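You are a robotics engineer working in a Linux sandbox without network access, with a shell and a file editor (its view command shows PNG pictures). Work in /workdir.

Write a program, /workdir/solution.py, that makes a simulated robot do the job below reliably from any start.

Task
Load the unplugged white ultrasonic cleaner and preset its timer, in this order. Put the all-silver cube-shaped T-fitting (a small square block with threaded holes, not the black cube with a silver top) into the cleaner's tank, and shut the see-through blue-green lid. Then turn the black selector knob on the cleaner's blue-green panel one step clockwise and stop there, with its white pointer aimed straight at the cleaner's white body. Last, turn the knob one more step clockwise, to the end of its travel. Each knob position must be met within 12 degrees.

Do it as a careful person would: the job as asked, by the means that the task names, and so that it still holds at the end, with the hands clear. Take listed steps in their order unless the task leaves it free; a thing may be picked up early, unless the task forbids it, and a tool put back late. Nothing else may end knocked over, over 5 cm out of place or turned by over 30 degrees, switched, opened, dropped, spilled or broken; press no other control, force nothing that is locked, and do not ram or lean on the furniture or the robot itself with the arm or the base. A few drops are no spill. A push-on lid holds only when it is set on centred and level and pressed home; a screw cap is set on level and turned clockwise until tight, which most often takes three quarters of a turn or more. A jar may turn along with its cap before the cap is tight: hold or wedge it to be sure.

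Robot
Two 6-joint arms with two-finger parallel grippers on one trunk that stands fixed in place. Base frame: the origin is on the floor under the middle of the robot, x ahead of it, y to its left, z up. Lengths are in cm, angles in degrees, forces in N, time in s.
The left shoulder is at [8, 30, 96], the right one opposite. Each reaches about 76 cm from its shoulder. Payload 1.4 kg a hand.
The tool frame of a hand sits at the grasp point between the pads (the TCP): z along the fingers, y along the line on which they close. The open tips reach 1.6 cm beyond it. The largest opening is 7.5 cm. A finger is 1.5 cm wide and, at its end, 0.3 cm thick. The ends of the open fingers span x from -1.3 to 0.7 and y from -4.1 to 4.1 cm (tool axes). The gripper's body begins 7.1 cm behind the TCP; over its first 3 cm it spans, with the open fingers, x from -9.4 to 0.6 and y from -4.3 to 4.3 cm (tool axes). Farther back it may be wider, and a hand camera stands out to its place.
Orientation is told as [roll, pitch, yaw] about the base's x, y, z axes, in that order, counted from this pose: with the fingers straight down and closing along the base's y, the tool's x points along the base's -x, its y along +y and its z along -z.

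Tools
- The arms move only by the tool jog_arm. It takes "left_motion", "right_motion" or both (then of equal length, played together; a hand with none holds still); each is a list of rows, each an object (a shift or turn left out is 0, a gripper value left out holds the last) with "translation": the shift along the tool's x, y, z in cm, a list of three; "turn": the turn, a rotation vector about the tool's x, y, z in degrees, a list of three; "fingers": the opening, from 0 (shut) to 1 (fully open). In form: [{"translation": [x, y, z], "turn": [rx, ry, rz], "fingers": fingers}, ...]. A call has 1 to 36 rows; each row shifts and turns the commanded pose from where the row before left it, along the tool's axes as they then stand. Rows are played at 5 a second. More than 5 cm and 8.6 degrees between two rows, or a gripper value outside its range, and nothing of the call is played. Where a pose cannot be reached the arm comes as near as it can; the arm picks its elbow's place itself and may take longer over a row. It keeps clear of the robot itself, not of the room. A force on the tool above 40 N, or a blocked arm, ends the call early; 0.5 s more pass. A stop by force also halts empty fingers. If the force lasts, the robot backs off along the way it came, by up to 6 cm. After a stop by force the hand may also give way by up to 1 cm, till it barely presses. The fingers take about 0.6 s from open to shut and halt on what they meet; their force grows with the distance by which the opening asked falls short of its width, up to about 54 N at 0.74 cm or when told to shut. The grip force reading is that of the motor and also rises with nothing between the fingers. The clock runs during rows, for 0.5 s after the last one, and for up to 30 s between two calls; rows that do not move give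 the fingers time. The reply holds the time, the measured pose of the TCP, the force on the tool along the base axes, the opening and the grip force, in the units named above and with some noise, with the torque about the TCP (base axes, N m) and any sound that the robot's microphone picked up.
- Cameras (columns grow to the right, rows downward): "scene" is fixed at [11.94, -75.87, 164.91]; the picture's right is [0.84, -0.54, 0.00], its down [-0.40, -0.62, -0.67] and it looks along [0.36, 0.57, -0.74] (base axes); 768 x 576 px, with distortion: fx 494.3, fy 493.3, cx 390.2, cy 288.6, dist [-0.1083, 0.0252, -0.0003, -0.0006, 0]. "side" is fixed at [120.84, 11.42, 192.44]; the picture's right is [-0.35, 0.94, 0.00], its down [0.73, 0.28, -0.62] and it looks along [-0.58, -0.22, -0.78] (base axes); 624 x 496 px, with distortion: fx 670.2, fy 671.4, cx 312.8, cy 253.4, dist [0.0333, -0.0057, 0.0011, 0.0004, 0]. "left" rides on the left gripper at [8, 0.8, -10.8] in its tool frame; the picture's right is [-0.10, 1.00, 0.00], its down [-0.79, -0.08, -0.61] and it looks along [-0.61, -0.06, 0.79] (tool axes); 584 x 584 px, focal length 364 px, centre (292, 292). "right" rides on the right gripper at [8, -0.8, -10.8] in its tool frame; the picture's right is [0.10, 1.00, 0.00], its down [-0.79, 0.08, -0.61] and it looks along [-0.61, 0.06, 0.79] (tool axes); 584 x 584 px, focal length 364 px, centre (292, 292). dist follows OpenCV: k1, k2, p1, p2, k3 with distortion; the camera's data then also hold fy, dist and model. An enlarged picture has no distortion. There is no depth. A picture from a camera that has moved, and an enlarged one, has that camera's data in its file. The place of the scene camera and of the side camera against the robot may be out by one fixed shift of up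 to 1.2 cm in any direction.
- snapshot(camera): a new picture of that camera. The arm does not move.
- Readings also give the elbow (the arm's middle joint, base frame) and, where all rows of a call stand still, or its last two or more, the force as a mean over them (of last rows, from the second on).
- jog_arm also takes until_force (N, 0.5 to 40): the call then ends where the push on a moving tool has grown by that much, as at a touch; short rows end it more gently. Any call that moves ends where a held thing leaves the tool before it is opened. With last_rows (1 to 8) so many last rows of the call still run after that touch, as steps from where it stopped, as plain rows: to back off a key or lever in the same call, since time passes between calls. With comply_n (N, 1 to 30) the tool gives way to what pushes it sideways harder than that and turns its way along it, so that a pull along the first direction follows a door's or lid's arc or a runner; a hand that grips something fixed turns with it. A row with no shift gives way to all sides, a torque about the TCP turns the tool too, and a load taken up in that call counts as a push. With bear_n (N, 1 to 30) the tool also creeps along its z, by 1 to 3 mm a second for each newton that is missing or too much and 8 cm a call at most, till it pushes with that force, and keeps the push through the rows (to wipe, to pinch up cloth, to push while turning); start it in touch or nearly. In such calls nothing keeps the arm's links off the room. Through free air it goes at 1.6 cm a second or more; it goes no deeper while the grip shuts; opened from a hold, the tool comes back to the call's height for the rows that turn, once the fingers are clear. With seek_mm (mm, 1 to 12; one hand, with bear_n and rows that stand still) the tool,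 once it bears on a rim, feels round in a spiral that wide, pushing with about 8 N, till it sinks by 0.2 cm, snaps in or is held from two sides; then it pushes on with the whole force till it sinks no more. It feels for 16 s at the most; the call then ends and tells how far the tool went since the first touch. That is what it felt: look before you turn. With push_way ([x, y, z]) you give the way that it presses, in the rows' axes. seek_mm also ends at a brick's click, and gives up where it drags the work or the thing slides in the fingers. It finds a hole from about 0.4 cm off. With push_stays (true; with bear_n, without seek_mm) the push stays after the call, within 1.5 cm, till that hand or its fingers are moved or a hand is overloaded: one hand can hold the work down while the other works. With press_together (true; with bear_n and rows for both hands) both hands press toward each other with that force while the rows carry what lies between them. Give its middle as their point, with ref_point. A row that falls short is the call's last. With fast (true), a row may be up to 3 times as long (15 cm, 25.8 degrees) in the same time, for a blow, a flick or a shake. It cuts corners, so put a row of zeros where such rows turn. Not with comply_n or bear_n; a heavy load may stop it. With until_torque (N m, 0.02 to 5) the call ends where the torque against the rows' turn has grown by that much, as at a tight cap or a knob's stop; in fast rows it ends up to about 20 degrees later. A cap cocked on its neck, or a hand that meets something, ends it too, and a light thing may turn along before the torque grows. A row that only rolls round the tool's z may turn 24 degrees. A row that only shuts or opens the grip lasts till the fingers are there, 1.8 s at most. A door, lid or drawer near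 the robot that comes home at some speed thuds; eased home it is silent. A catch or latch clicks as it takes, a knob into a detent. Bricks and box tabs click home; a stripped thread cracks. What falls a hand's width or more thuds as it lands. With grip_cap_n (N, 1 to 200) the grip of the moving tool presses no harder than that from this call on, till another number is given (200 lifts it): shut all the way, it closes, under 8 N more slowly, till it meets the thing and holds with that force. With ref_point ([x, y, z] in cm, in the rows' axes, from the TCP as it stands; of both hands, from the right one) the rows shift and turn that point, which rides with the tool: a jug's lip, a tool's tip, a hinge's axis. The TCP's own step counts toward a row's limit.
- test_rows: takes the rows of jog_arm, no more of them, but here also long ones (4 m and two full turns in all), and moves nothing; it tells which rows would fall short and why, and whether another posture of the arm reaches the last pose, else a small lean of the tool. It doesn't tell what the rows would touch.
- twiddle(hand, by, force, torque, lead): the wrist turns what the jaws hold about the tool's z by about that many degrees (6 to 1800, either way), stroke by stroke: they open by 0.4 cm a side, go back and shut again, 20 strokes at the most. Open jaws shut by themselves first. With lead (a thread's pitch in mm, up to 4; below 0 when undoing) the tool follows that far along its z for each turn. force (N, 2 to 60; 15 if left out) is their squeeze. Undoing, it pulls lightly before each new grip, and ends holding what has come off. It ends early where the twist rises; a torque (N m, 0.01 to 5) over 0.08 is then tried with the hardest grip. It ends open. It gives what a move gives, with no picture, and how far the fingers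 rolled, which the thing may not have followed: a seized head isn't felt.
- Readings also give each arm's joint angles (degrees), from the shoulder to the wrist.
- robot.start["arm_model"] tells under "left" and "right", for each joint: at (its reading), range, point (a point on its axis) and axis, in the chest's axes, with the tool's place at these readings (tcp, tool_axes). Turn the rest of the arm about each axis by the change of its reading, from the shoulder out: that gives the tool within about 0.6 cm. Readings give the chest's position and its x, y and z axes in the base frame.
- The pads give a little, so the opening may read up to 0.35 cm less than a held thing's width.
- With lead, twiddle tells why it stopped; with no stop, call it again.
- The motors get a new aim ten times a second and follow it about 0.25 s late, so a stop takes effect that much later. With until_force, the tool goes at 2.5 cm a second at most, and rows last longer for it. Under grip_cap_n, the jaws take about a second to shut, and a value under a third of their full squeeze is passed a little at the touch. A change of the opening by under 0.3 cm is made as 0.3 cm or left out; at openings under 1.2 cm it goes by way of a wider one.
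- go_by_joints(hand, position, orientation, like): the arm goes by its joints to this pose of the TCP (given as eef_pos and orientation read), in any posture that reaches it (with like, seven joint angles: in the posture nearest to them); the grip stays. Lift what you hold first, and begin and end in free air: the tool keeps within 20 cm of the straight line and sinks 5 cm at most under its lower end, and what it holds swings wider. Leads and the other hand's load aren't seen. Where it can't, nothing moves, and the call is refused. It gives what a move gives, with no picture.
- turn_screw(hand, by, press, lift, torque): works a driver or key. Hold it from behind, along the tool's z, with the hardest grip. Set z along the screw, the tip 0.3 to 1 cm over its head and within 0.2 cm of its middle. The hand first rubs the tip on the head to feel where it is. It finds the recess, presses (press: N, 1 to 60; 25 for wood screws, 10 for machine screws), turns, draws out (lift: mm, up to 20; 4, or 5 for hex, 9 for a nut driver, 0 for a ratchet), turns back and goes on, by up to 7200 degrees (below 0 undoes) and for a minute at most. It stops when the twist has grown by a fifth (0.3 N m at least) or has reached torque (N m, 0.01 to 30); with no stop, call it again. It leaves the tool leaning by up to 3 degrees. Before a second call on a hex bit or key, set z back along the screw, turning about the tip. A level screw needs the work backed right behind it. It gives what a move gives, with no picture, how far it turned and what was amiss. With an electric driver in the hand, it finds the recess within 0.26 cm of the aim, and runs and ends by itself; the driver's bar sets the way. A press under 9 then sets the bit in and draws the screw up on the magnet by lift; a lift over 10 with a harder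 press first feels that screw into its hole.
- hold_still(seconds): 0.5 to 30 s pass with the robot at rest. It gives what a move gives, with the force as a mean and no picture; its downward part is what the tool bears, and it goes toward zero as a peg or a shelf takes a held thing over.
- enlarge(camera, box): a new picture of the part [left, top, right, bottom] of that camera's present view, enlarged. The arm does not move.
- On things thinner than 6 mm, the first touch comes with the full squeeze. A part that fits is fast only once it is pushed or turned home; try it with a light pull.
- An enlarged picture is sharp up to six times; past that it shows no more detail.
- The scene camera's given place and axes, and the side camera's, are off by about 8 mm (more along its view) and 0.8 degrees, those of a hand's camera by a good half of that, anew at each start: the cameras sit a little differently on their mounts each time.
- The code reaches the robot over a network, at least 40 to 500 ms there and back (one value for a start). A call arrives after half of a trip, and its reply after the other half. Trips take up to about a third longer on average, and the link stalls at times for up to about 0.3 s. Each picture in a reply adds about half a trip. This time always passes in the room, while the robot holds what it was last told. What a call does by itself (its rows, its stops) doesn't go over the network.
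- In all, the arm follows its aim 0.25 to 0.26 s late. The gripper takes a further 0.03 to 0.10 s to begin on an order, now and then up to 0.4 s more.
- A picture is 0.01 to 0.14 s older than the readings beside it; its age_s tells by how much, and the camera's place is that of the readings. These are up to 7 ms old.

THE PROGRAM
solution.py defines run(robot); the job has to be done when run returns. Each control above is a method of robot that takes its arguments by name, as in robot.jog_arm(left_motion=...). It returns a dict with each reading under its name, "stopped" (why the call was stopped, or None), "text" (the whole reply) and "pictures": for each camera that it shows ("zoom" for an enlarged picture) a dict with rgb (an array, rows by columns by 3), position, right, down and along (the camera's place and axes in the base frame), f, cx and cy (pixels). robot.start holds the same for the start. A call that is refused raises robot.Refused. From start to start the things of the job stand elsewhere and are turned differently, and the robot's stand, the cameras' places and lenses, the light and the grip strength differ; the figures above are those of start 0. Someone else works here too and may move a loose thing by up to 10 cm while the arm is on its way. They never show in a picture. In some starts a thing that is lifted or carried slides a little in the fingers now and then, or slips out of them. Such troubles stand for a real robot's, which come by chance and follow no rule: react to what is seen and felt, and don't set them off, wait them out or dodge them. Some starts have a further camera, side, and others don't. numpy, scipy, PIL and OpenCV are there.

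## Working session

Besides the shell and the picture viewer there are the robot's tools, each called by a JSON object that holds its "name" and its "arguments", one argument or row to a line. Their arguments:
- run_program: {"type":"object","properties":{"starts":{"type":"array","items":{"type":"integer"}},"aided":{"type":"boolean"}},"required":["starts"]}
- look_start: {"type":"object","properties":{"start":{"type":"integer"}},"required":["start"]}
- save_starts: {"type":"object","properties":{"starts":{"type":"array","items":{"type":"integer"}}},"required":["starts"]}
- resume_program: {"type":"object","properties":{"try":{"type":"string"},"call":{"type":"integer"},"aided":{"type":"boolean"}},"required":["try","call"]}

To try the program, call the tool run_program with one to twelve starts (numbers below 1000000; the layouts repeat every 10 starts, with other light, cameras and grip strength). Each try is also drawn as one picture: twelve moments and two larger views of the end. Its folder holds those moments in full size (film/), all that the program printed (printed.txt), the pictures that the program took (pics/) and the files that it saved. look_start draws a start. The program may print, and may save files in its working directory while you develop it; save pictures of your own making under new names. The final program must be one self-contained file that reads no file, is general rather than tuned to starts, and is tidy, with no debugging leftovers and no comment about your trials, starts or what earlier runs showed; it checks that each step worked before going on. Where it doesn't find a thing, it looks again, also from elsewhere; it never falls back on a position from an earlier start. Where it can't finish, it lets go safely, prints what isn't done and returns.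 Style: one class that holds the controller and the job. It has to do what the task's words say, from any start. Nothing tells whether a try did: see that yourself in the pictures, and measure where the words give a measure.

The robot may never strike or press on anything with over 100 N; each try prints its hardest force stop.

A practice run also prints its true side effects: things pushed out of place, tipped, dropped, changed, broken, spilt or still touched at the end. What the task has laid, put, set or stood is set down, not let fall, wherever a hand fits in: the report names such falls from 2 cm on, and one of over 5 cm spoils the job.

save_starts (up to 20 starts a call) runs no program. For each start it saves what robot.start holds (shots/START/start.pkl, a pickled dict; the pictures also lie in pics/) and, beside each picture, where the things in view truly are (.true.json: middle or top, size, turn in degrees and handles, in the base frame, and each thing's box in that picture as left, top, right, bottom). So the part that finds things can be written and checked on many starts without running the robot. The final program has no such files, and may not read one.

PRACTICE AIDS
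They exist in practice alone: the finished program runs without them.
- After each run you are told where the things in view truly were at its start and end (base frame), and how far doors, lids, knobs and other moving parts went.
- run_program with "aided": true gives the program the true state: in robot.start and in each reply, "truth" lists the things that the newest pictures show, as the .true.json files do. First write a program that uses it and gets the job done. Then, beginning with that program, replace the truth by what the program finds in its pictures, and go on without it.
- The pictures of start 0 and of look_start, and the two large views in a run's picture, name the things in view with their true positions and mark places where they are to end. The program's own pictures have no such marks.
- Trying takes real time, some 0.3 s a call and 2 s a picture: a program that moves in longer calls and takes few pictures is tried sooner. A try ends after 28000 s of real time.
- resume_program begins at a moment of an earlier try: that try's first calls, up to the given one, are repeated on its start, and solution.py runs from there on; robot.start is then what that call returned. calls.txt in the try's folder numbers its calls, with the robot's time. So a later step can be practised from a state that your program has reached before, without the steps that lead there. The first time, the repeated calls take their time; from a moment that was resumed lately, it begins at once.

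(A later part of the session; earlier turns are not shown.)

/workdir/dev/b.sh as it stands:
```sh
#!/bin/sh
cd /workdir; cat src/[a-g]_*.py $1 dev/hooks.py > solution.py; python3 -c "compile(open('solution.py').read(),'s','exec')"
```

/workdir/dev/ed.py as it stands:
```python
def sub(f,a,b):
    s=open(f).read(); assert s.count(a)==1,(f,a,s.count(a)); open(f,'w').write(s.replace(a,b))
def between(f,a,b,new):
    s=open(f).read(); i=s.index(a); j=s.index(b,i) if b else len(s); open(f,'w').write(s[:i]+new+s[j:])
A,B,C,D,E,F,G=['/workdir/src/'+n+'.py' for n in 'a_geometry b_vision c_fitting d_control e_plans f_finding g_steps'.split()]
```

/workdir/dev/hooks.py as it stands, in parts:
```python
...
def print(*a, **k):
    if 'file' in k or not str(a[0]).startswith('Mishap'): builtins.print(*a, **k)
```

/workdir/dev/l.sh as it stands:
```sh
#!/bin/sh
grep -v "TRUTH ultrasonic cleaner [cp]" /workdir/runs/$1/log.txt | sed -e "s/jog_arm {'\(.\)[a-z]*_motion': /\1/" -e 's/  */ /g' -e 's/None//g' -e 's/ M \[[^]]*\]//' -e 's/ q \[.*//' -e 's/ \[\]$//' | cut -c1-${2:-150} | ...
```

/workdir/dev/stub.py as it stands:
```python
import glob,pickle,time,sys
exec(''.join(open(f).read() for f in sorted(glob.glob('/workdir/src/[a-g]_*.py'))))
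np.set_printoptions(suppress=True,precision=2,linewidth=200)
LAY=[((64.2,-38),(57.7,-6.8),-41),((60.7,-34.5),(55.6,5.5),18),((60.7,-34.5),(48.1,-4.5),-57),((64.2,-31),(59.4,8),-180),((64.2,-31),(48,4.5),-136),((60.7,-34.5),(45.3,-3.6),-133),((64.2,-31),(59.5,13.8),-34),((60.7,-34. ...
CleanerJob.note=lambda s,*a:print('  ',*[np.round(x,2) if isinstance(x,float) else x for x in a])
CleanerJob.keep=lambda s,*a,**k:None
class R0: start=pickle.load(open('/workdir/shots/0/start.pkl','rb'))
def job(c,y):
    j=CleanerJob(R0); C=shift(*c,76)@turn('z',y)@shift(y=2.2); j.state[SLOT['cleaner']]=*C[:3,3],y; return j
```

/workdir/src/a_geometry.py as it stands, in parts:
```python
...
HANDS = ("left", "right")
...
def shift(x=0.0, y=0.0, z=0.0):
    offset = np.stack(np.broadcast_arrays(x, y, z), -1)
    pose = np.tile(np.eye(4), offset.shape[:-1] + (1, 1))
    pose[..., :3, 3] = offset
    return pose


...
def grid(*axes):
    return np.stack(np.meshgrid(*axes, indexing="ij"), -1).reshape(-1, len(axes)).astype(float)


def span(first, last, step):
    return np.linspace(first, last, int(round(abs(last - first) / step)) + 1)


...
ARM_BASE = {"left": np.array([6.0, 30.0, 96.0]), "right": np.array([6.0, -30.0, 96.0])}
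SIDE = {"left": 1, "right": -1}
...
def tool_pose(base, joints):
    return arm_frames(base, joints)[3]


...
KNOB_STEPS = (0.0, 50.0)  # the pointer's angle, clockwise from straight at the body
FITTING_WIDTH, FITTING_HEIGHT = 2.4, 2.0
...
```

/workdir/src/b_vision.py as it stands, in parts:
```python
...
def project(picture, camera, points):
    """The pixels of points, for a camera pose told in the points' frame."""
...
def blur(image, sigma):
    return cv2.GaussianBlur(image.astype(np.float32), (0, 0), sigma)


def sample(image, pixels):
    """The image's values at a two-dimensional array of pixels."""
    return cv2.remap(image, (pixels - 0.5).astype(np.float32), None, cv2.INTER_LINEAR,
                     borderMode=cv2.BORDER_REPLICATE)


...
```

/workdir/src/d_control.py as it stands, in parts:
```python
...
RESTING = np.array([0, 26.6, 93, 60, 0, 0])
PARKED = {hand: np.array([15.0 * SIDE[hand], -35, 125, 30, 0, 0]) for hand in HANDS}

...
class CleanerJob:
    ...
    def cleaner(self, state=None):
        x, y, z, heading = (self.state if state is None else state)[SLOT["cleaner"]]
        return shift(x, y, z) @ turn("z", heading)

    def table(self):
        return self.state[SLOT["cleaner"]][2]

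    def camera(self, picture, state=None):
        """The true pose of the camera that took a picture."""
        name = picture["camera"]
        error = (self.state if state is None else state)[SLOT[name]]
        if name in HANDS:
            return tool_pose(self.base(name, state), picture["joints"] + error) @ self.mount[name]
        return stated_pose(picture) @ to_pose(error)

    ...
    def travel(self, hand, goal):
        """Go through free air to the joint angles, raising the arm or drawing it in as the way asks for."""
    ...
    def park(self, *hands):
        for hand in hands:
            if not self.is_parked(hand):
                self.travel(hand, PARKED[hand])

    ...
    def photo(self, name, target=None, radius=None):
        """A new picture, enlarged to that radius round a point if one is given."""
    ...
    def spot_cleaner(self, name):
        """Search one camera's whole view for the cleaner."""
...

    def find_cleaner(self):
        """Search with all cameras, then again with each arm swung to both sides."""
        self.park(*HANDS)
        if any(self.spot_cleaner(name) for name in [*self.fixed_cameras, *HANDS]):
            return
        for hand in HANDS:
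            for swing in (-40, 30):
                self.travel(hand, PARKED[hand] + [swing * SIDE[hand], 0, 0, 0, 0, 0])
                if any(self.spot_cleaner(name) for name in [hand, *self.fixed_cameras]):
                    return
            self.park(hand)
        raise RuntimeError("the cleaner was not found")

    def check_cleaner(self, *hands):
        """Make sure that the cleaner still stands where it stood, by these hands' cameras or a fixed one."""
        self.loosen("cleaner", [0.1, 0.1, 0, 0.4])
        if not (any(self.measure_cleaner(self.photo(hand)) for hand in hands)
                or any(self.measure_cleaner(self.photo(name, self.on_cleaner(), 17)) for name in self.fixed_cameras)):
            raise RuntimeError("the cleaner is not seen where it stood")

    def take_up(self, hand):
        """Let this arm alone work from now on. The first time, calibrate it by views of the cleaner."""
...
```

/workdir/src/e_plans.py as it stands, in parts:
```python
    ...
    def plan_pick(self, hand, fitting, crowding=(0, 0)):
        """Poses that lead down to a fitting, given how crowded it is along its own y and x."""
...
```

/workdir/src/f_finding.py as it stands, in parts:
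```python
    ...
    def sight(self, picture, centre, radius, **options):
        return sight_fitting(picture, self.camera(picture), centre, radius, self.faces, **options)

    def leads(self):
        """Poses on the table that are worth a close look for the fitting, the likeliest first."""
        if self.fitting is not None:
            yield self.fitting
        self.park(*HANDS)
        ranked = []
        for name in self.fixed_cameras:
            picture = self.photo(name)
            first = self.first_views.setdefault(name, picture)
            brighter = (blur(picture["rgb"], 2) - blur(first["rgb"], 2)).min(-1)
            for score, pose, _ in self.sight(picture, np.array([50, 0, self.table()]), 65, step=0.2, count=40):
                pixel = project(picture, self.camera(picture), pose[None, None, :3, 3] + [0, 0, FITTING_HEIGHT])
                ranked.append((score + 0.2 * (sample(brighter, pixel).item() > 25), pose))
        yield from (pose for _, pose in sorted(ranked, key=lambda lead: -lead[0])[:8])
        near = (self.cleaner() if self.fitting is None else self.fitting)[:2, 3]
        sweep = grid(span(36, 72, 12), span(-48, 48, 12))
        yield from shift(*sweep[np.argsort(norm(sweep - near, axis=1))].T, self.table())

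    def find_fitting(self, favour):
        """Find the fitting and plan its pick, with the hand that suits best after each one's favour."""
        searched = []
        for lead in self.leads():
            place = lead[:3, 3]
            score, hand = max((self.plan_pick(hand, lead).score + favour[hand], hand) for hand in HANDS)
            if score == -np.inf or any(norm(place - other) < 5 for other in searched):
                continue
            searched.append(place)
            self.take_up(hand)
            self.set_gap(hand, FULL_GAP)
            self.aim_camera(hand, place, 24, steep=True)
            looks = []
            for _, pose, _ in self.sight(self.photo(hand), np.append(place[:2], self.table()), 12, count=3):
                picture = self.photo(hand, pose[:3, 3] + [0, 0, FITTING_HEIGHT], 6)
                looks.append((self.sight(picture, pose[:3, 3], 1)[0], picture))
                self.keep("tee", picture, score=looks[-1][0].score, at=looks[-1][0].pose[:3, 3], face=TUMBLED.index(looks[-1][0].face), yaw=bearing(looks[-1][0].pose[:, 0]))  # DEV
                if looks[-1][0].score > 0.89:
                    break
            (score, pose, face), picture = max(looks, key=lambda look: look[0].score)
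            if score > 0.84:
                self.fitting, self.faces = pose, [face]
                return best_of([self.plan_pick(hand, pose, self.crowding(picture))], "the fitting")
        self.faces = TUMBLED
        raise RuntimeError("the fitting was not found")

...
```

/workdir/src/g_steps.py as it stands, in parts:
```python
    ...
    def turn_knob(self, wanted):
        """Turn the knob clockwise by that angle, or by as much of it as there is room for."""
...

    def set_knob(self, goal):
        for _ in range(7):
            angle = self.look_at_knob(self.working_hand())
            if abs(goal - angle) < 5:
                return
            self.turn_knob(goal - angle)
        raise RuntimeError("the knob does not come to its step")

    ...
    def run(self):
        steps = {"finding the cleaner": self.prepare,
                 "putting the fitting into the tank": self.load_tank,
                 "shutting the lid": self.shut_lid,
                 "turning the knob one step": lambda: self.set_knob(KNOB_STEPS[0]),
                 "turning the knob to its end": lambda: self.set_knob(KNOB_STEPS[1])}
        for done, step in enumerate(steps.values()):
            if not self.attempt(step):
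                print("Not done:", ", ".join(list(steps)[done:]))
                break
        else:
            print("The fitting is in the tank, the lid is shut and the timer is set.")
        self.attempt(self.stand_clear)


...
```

```bash
cd /workdir && dev/l.sh 012_start16 170 | grep -v "^#" | cut -c1-150
```

```text
 TRUTH tee fitting [[64.2, -31.0, 77.0], -127.0, 0, ]
 TRUTH ultrasonic cleaner [[59.5, 13.8, 81.4], -34.0, 0, ]
 TRUTH cleaner lid [[65.7, 22.9, 93.7], , , 105.0]
 TRUTH cleaner timer dial [[52.4, 10.4, 81.9], , , -50.0]
 mount left [ 8.21 0.52 -11.08 -28.37 -31.69 91.42] 0.94
 mount left [ 8.14 0.56 -10.86 -28.2 -31.73 91.51] 0.97
 mount right [ 8.67 -1.3 -11.42 -30.35 -28.3 81.44] 0.91
 mount right [ 8.68 -1.29 -11.41 -30.31 -28.35 81.51] 0.93
 spot scene [np.float64(0.88), np.float64(0.72), np.float64(0.87), np.float64(0.72), np.float64(0.88)]
 keep 0 cleaner scene {'lid': 105.0, 'share': 0.87}
 learn [ 0.04 -0.06 -0.4 -0.17 -0.14 -0.05] 0.12
 plan_tank left 0.99 1.12 [80. 35. -7.5] 0.0 1.5
 plan_tank right -inf -inf [-180. 5. -7.5] -4.0 -1.5
 aim right 10.19 55.82 [-45. 30. 30.] 30.0
 TRUTH cleaner start button [[57.2, 7.1, 81.1], , , -0.0]
 keep 1 cleaner right {'lid': 105.0, 'share': 0.89}
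 learn [-0.18 -0.57 2.05 3.7 0.31 -0.87] 4.68
 aim right 10.64 58.63 [15. 40. 0.] 30.0
 keep 2 cleaner right {'lid': 105.0, 'share': 0.86}
 learn [ 0.24 -0.01 0.24 0.2 0.07 0.16] 7.14
 aim right 9.93 58.63 [ 0. 40. 0.] 30.0
 keep 3 cleaner right {'lid': 105.0, 'share': 0.88}
 learn [-0.14 0.03 0.22 0.25 0.04 0.08] 3.92
 aim right 11.31 14.47 [ 90. -10. -15.] 24.0
 keep 4 tee right {'score': 0.9399999976158142, 'at': [64.6, -31.1, 76.19], 'face': 0, 'yaw': 55.0}
 plan_pick right 0.92 2.02 [ 0. 35. 0.] [0. 1.55]
 aim right 18.55 28.64 [ 0. 10. 0.] 30.0
 keep 5 spots right {'room': 8.930000305175781, 'middle': [50.0, -7.52, 76.19]}
 keep 6 near right {'score': 0.8600000143051147, 'off': [-0.2, -0.5, 0.0]}
 settle 0.55 [ 0.39 0.06 0.27 -0.49 -0.54 0.14] [0. 0. 0. 0. 0. 0.]
 settle 0.2 [-0.07 -0.09 -0.05 0.22 -0.19 -0.14] [-0.25 -0.01 0.8 -0.55 0.58 0.23]
 settle 0 [-0.1 -0.07 -0.1 0.2 0.02 -0.17] [-0.27 -0.13 0.95 -0.82 0.62 0.23]
 keep 7 near right {'score': 0.7799999713897705, 'off': [-0.2, -0.3, 0.0]}
 settle 0.55 [ 0.08 0. 0.04 -0.02 0.16 -0.02] [-0.27 -0.13 0.95 -0.82 0.62 0.23]
 settle 0.2 [ 0.04 -0.04 0.18 -0. 0.11 -0.15] [-0.27 -0.05 0.9 -0.75 0.53 0.28]
 settle 0 [ 0.32 0.24 0.31 -0.51 0.44 0.21] [-0.21 0.23 0.59 -0.7 0.45 0.35]
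 settle 0 [-0.07 0.02 -0.02 0.07 0.07 0.2 ] [-0.16 0.54 0.57 -0.48 0.37 0.43]
 keep 8 last right {}
 TRUTH tee fitting [[64.4, -31.0, 77.0], -127.0, 1, ]
 TRUTH tee fitting [[63.8, -30.9, 80.3], -127.0, 2, ]
 handover 2.47 [44.03 -6.12 78.24] 14
 TRUTH tee fitting [[44.6, -6.0, 82.9], -147.0, 1, ]
 TRUTH tee fitting [[44.7, -6.0, 80.9], -147.0, 1, ]
 settle 0.55 [ 0.19 0.08 0.4 0.28 -0.22 -0. ] [0. 0. 0. 0. 0. 0.]
 TRUTH tee fitting [[44.7, -5.9, 78.8], -147.0, 1, ]
 settle 0.2 [-0. 0.03 0.08 0.24 -0.22 -0.02] [ 0.18 0.45 0.26 -0.88 -0.29 -0.15]
 TRUTH tee fitting [[44.7, -5.9, 77.8], -147.0, 1, ]
 settle 0 [ 0.05 0.04 0.02 -0.26 -0.05 -0.05] [ 0.28 0.51 0.39 -1.23 -0.51 -0.22]
 TRUTH tee fitting [[44.8, -5.8, 77.0], -147.0, 0, ]
 aim left 6.97 40.05 [-45. 20. 15.] 30.0
 keep 9 cleaner left {'lid': 105.0, 'share': 0.86}
 learn [ 2.45 -0.76 1.06 0.84 -4.63 0.01] 6.47
 aim left 11.28 48.51 [45. 30. 0.] 30.0
 keep 10 cleaner left {'lid': 105.0, 'share': 0.9}
 learn [-0.1 -0.1 -0.02 -0.47 0.04 -0.02] 1.35
 aim left 8.79 48.51 [ 0. 30. 0.] 30.0
 keep 11 cleaner left {'lid': 105.0, 'share': 0.94}
 learn [-0.1 0.16 -0.01 0.07 0.19 0.49] 2.97
 aim left 14.07 1.79 [-105. -10. 0.] 24.0
 keep 12 tee left {'score': 0.9399999976158142, 'at': [44.75, -6.24, 76.0], 'face': 0, 'yaw': 30.0}
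 keep 13 near left {'score': 0.8999999761581421, 'off': [0.5, -0.4, 0.0]}
 settle 0.55 [ 0.2 -0. 0.14 0.43 0.15 -0.33] [0. 0. 0. 0. 0. 0.]
 settle 0.2 [0.35 0.05 0.52 0.08 0.48 0.02] [ 0.14 0.1 0.13 -0.03 -0.32 0.08]
 settle 0 [ 0.01 0.1 0.02 -0.08 -0.1 -0. ] [ 0.18 0.63 0.11 -0.2 -0.3 -0.01]
 keep 14 near left {'score': 0.8799999952316284, 'off': [-0.1, 0.2, 0.0]}
 settle 0.55 [ 0.39 0.03 0.17 0.05 0.38 -0.06] [ 0.18 0.63 0.11 -0.2 -0.3 -0.01]
 settle 0.2 [ 0.05 0.03 0.04 -0.01 -0. 0.17] [ 0.26 0.65 0.56 -0.39 -0.3 -0.08]
 settle 0 [-0.02 0.06 0.07 -0.01 -0. 0.17] [ 0.28 0.65 0.66 -0.49 -0.3 -0.22]
 keep 15 last left {}
 TRUTH tee fitting [[44.2, -5.3, 79.8], -147.0, 2, ]
 plan_tank left 1.03 1.03 [ 0. 25. 0.] 0.0 0.0
 TRUTH tee fitting [[60.2, 15.8, 89.6], -121.0, 1, ]
 keep 16 cleaner left {'lid': 105.0, 'share': 0.68}
 learn [ 0.46 0.16 0.22 0.2 -0.01 0.04] 8.95
 TRUTH tee fitting [[60.6, 15.8, 85.4], -121.0, 2, ]
 settle 0.55 [-0.73 0.1 -0.97 -0.64 -1.74 0.35] [0. 0. 0. 0. 0. 0.]
 TRUTH tee fitting [[60.9, 15.7, 83.3], -121.0, 1, ]
 settle 0.2 [-0.23 0.2 -0.35 -0.27 -0.64 -0.01] [-0.01 -1.3 0.84 -0.86 0.04 -0.04]
 TRUTH tee fitting [[61.2, 15.7, 82.3], -121.0, 1, ]
 settle 0 [ 0.05 0.01 0.12 -0.03 0.19 0.05] [ 0.11 -1.76 1.16 -1.19 0.03 -0.08]
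 TRUTH tee fitting [[61.2, 15.6, 82.0], -121.0, 0, ]
 aim left 4.59 17.36 [-90. 0. 15.] 24.0
 keep 17 cleaner left {'lid': 105.0, 'share': 0.61}
 keep 18 cleaner left {'lid': 105.0, 'share': 0.64}
 learn [-0.14 -0.52 -0.07 0.32 -0.22 -0.27] 14.32
 keep 19 tank left {'contrast': 1.7599999904632568}
 plan_lid left 0.6 0.89 [ -1. 180. 45. 0. 20. 0.]
 plan_lid right -inf -inf [ -1. 0. -30. -50. 10. -30.]
 plan_lid left 0.6 0.89 [ -1. 180. 45. 0. 20. 0.]
 keep 20 cleaner left {'lid': 105.0, 'share': 0.88}
 learn [-0.12 0.22 -0.42 0.2 0.65 0.43] 8.06
 settle 0.55 [ 0.41 -0.02 0.64 -0.06 0.55 -0.61] [0. 0. 0. 0. 0. 0.]
 settle 0.2 [-0.17 -0.09 -0.13 -0.02 -0.06 0.3 ] [-0.29 -0.05 1.11 -0.85 0.36 0.5 ]
 settle 0 [-0.08 0.16 0.02 -0.16 -0.1 0.27] [-0.34 -0.06 0.77 -0.59 0.38 0.38]
 TRUTH cleaner lid [[60.9, 15.8, 89.2], , , 16.3]
 TRUTH cleaner lid [[60.7, 15.6, 87.8], , , 3.9]
 TRUTH cleaner lid [[60.7, 15.6, 87.3], , , -0.0]
 aim left 9.72 38.52 [ 0. 20. 0.] 30.0
 keep 21 cleaner left {'lid': 0, 'share': 0.75}
 learn [ 0.52 0.29 0.38 -0.2 -0.33 0.2 ] 19.62
 keep 22 lid left {'angle': 1.0, 'strength': 0.52}
 aim left 8.48 1.79 [-105. -10. 0.] 22.0
 keep 23 cleaner left {'lid': 0, 'share': 0.76}
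 learn [-0.66 -0.27 -0.17 0.56 1.5 -0.24] 23.21
 keep 24 knob left {'angle': -50.05}
 plan_knob left 50.05 0.37 0.54 [-85. -10. 5.]
 plan_knob right 50.05 0.72 0.82 [90. 50. 0.]
 plan_knob right 50.05 0.72 0.82 [90. 50. 0.]
 keep 25 cleaner right {'lid': 0, 'share': 0.67}
 learn [-0.27 0.4 -0.13 0.61 0.08 0.6 ] 4.92
 settle 0.55 [ 0.76 0.44 0.7 -0.75 0.21 -0.13] [0. 0. 0. 0. 0. 0.]
 settle 0.2 [ 0.16 0.12 0.14 -0.29 0.31 -0.05] [ 0.18 0.38 0.83 -0.81 0.25 0.2 ]
 settle 0 [-0.27 -0.19 -0.22 0.32 -0.1 -0.06] [ 0.24 0.59 0.63 -0.5 0.25 0.37]
 settle 0 [-0.29 -0.08 -0.17 0.19 -0.03 0.03] [ 0.18 0.46 0.36 -0.28 0.14 0.34]
 settle 0 [-0.13 -0.05 -0.07 0.24 -0.09 -0.02] [0.2 0.33 0.08 0.01 0.03 0.25]
 TRUTH cleaner timer dial [[52.4, 10.4, 81.9], , , -49.7]
 TRUTH cleaner timer dial [[52.4, 10.4, 81.9], , , -0.6]
 aim right 5.28 14.47 [105. -10. -15.] 22.0
 keep 26 cleaner right {'lid': 0, 'share': 0.7}
 learn [0.02 0.07 0.15 0.28 0.44 0.5 ] 1.63
 keep 27 knob right {'angle': -0.65}
 aim right 5.25 14.47 [105. -10. -15.] 22.0
 keep 28 cleaner right {'lid': 0, 'share': 0.72}
 learn [-0.05 -0.01 0.08 0.16 0.55 0.22] 0.77
 keep 29 knob right {'angle': -0.14}
 plan_knob right 50.14 0.71 0.81 [90. 50. 0.]
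 plan_knob left 50.14 0.37 0.54 [-85. -10. 5.]
 plan_knob right 50.14 0.71 0.81 [90. 50. 0.]
 keep 30 cleaner right {'lid': 0, 'share': 0.68}
 learn [ 0.24 0.09 0.05 0.44 -0.31 -0.5 ] 2.31
 settle 0.55 [-0.01 -0.05 -0.12 0.06 -0.48 0.01] [0. 0. 0. 0. 0. 0.]
 settle 0.2 [ 0.36 -0.09 0.18 0.08 0.19 0.29] [-0.13 -0.29 0.6 -0.6 0.24 -0.09]
 settle 0 [ 0.79 0.14 0.38 -0.41 0.86 0.45] [-0.2 -0. 0.62 -0.78 0.16 -0.17]
 settle 0 [-0.07 0. 0.03 -0.02 0.17 -0.07] [-0.21 0.61 0.48 -0.45 0.07 -0.03]
 TRUTH cleaner timer dial [[52.4, 10.4, 81.9], , , -0.4]
 TRUTH cleaner start button [[57.1, 7.1, 81.1], , , -0.0]
 TRUTH cleaner timer dial [[52.4, 10.4, 81.9], , , 48.9]
 TRUTH cleaner timer dial [[52.4, 10.4, 81.9], , , 49.0]
 aim right 5.25 14.47 [105. -10. -15.] 22.0
 keep 31 cleaner right {'lid': 0, 'share': 0.67}
 learn [-0.1 -0.2 -0.23 -0.31 0.46 0.14] 1.82
 keep 32 knob right {'angle': 49.43}
```

View /workdir/runs/012_start16/film.png

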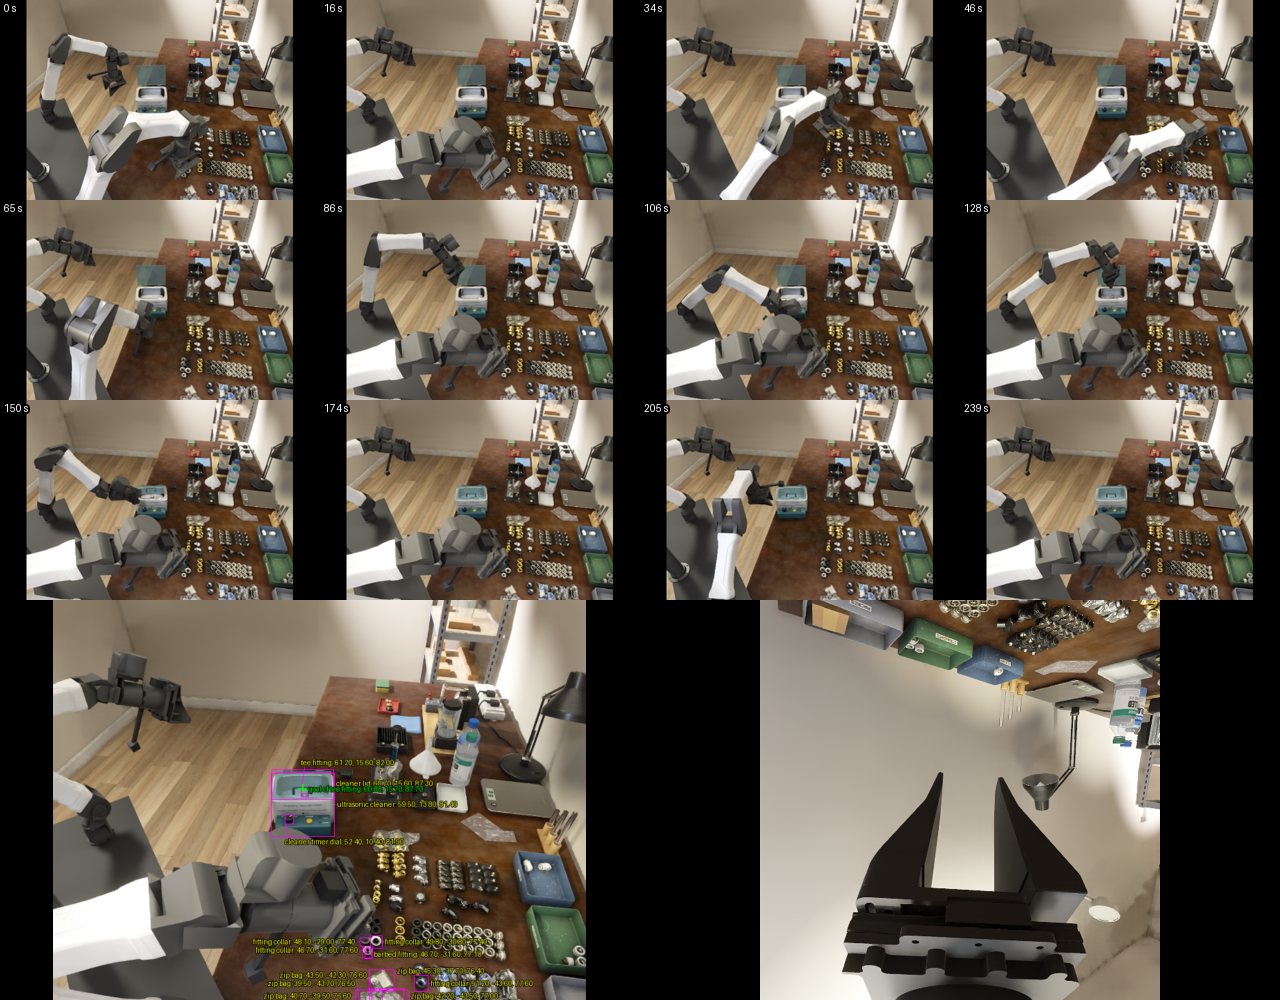

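```bash
cd /workdir && python3 - <<'E'
exec(open('dev/ed.py').read())
between(D,'    def find_cleaner','    def check_cleaner','''    def find_cleaner(self):
        """Search with the fixed cameras, then also with each hand's, swung to both sides."""
        self.park(*HANDS)
        if any(self.spot_cleaner(name) for name in self.fixed_cameras):
            return
        for hand in HANDS:
            for swing in (-35, 25):
                self.travel(hand, LOOKOUT + [swing * SIDE[hand], 0, 0, 0, 0, 0])
                if any(self.spot_cleaner(name) for name in [*self.fixed_cameras, hand]):
                    return
            self.park(hand)
        raise RuntimeError("the cleaner was not found")

''')
sub(D,"PARKED = {","LOOKOUT = np.array([0, -10, 85, 75, 0, 0])\nPARKED = {")
between(F,'    def leads','            self.take_up(hand)','''    def distant_leads(self):
        """Poses where the fixed cameras see something like the fitting, above all where that is new."""
        ranked = []
        for name in self.fixed_cameras:
            picture = self.photo(name)
            first = self.first_views.setdefault(name, picture)
            brighter = (blur(picture["rgb"], 2) - blur(first["rgb"], 2)).min(-1) * (first["mask"] == 0)
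            for score, pose, _ in self.sight(picture, np.array([50, 0, self.table()]), 65, step=0.2, count=40):
                pixel = project(picture, self.camera(picture), pose[None, None, :3, 3] + [0, 0, FITTING_HEIGHT])
                ranked.append((score + 0.2 * (sample(brighter, pixel).item() > 25), pose))
        self.note("leads", *[(round(float(s), 2), *p[:2, 3].round().tolist()) for s, p in sorted(ranked, key=lambda lead: -lead[0])[:4]])  # DEV
        return [pose for _, pose in sorted(ranked, key=lambda lead: -lead[0])]

    def leads(self):
        """Round by round, poses on the table that are worth a close look for the fitting."""
        if self.fitting is not None:
            yield [self.fitting]
        self.park(*HANDS)
        for _ in range(4):
            yield self.distant_leads()
        near = (self.cleaner() if self.fitting is None else self.fitting)[:2, 3]
        sweep = grid(span(40, 68, 14), span(-42, 42, 14))
        for place in sweep[np.argsort(norm(sweep - near, axis=1))]:
            yield [shift(*place, self.table())]

    def find_fitting(self, favour):
        """Find the fitting and plan its pick, with the hand that suits best after each one's favour."""
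        searched = []
        for leads in self.leads():
            for lead in leads:
                place = lead[:3, 3]
                score, hand = max((self.plan_pick(hand, lead).score + favour[hand], hand) for hand in HANDS)
                if score > -np.inf and all(norm(place - other) > 4 for other in searched):
                    break
            else:
                continue
            searched.append(place)
''')
sub(G,'''            if abs(goal - angle) < 5:
                return
            self.turn_knob(goal - angle)
''','''            if abs(goal - angle) < 5:
                return
            self.turn_knob(goal - angle + beyond)
''')
sub(G,"def set_knob(self, goal):\n",'def set_knob(self, goal, beyond=0.0):\n        """Turn the knob till its pointer is seen at the goal, aiming that far beyond it."""\n')
sub(G,"self.set_knob(KNOB_STEPS[1])","self.set_knob(KNOB_STEPS[1], beyond=2)")
E
dev/b.sh; python3 -c "
exec(open('dev/stub.py').read())
for q in (LOOKOUT,PARKED['right']): print(tool_pose(ARM_BASE['right'],q)[:3])"; grep -e MISHAP -e "TRUTH tee" -e "keep.* near" runs/012_start14/log.txt | cut -c1-120
```

```text
[[ -0.87   0.     0.5   33.75]
 [  0.     1.     0.   -30.  ]
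 [ -0.5    0.    -0.87 111.11]]
[[ -0.48   0.26   0.84  34.97]
 [  0.13   0.97  -0.22 -37.76]
 [ -0.87   0.    -0.5  107.8 ]]
   TRUTH tee fitting [[64.2, -31.0, 77.0], -127.0, 0, None]
   keep 7 near right {'score': 0.8199999928474426, 'off': [0.3, 0.1, 0.0]}
   keep 8 near right {'score': 0.7599999904632568, 'off': [-0.1, -0.1, 0.0]}
   TRUTH tee fitting [[64.2, -30.9, 77.1], -124.0, 9, None]
   TRUTH tee fitting [[63.3, -30.8, 79.2], -124.0, 6, None]
   TRUTH tee fitting [[50.7, 4.5, 90.9], -124.0, 9, None]
   TRUTH tee fitting [[50.8, 4.6, 87.5], -124.0, 9, None]
   TRUTH tee fitting [[51.0, 4.7, 84.3], -124.0, 9, None]
   TRUTH tee fitting [[51.0, 4.5, 82.3], -124.0, 9, None]
   TRUTH tee fitting [[51.2, 4.4, 82.0], -124.0, 0, None]
   TRUTH tee fitting [[51.1, 4.4, 82.0], -124.0, 0, None]
```

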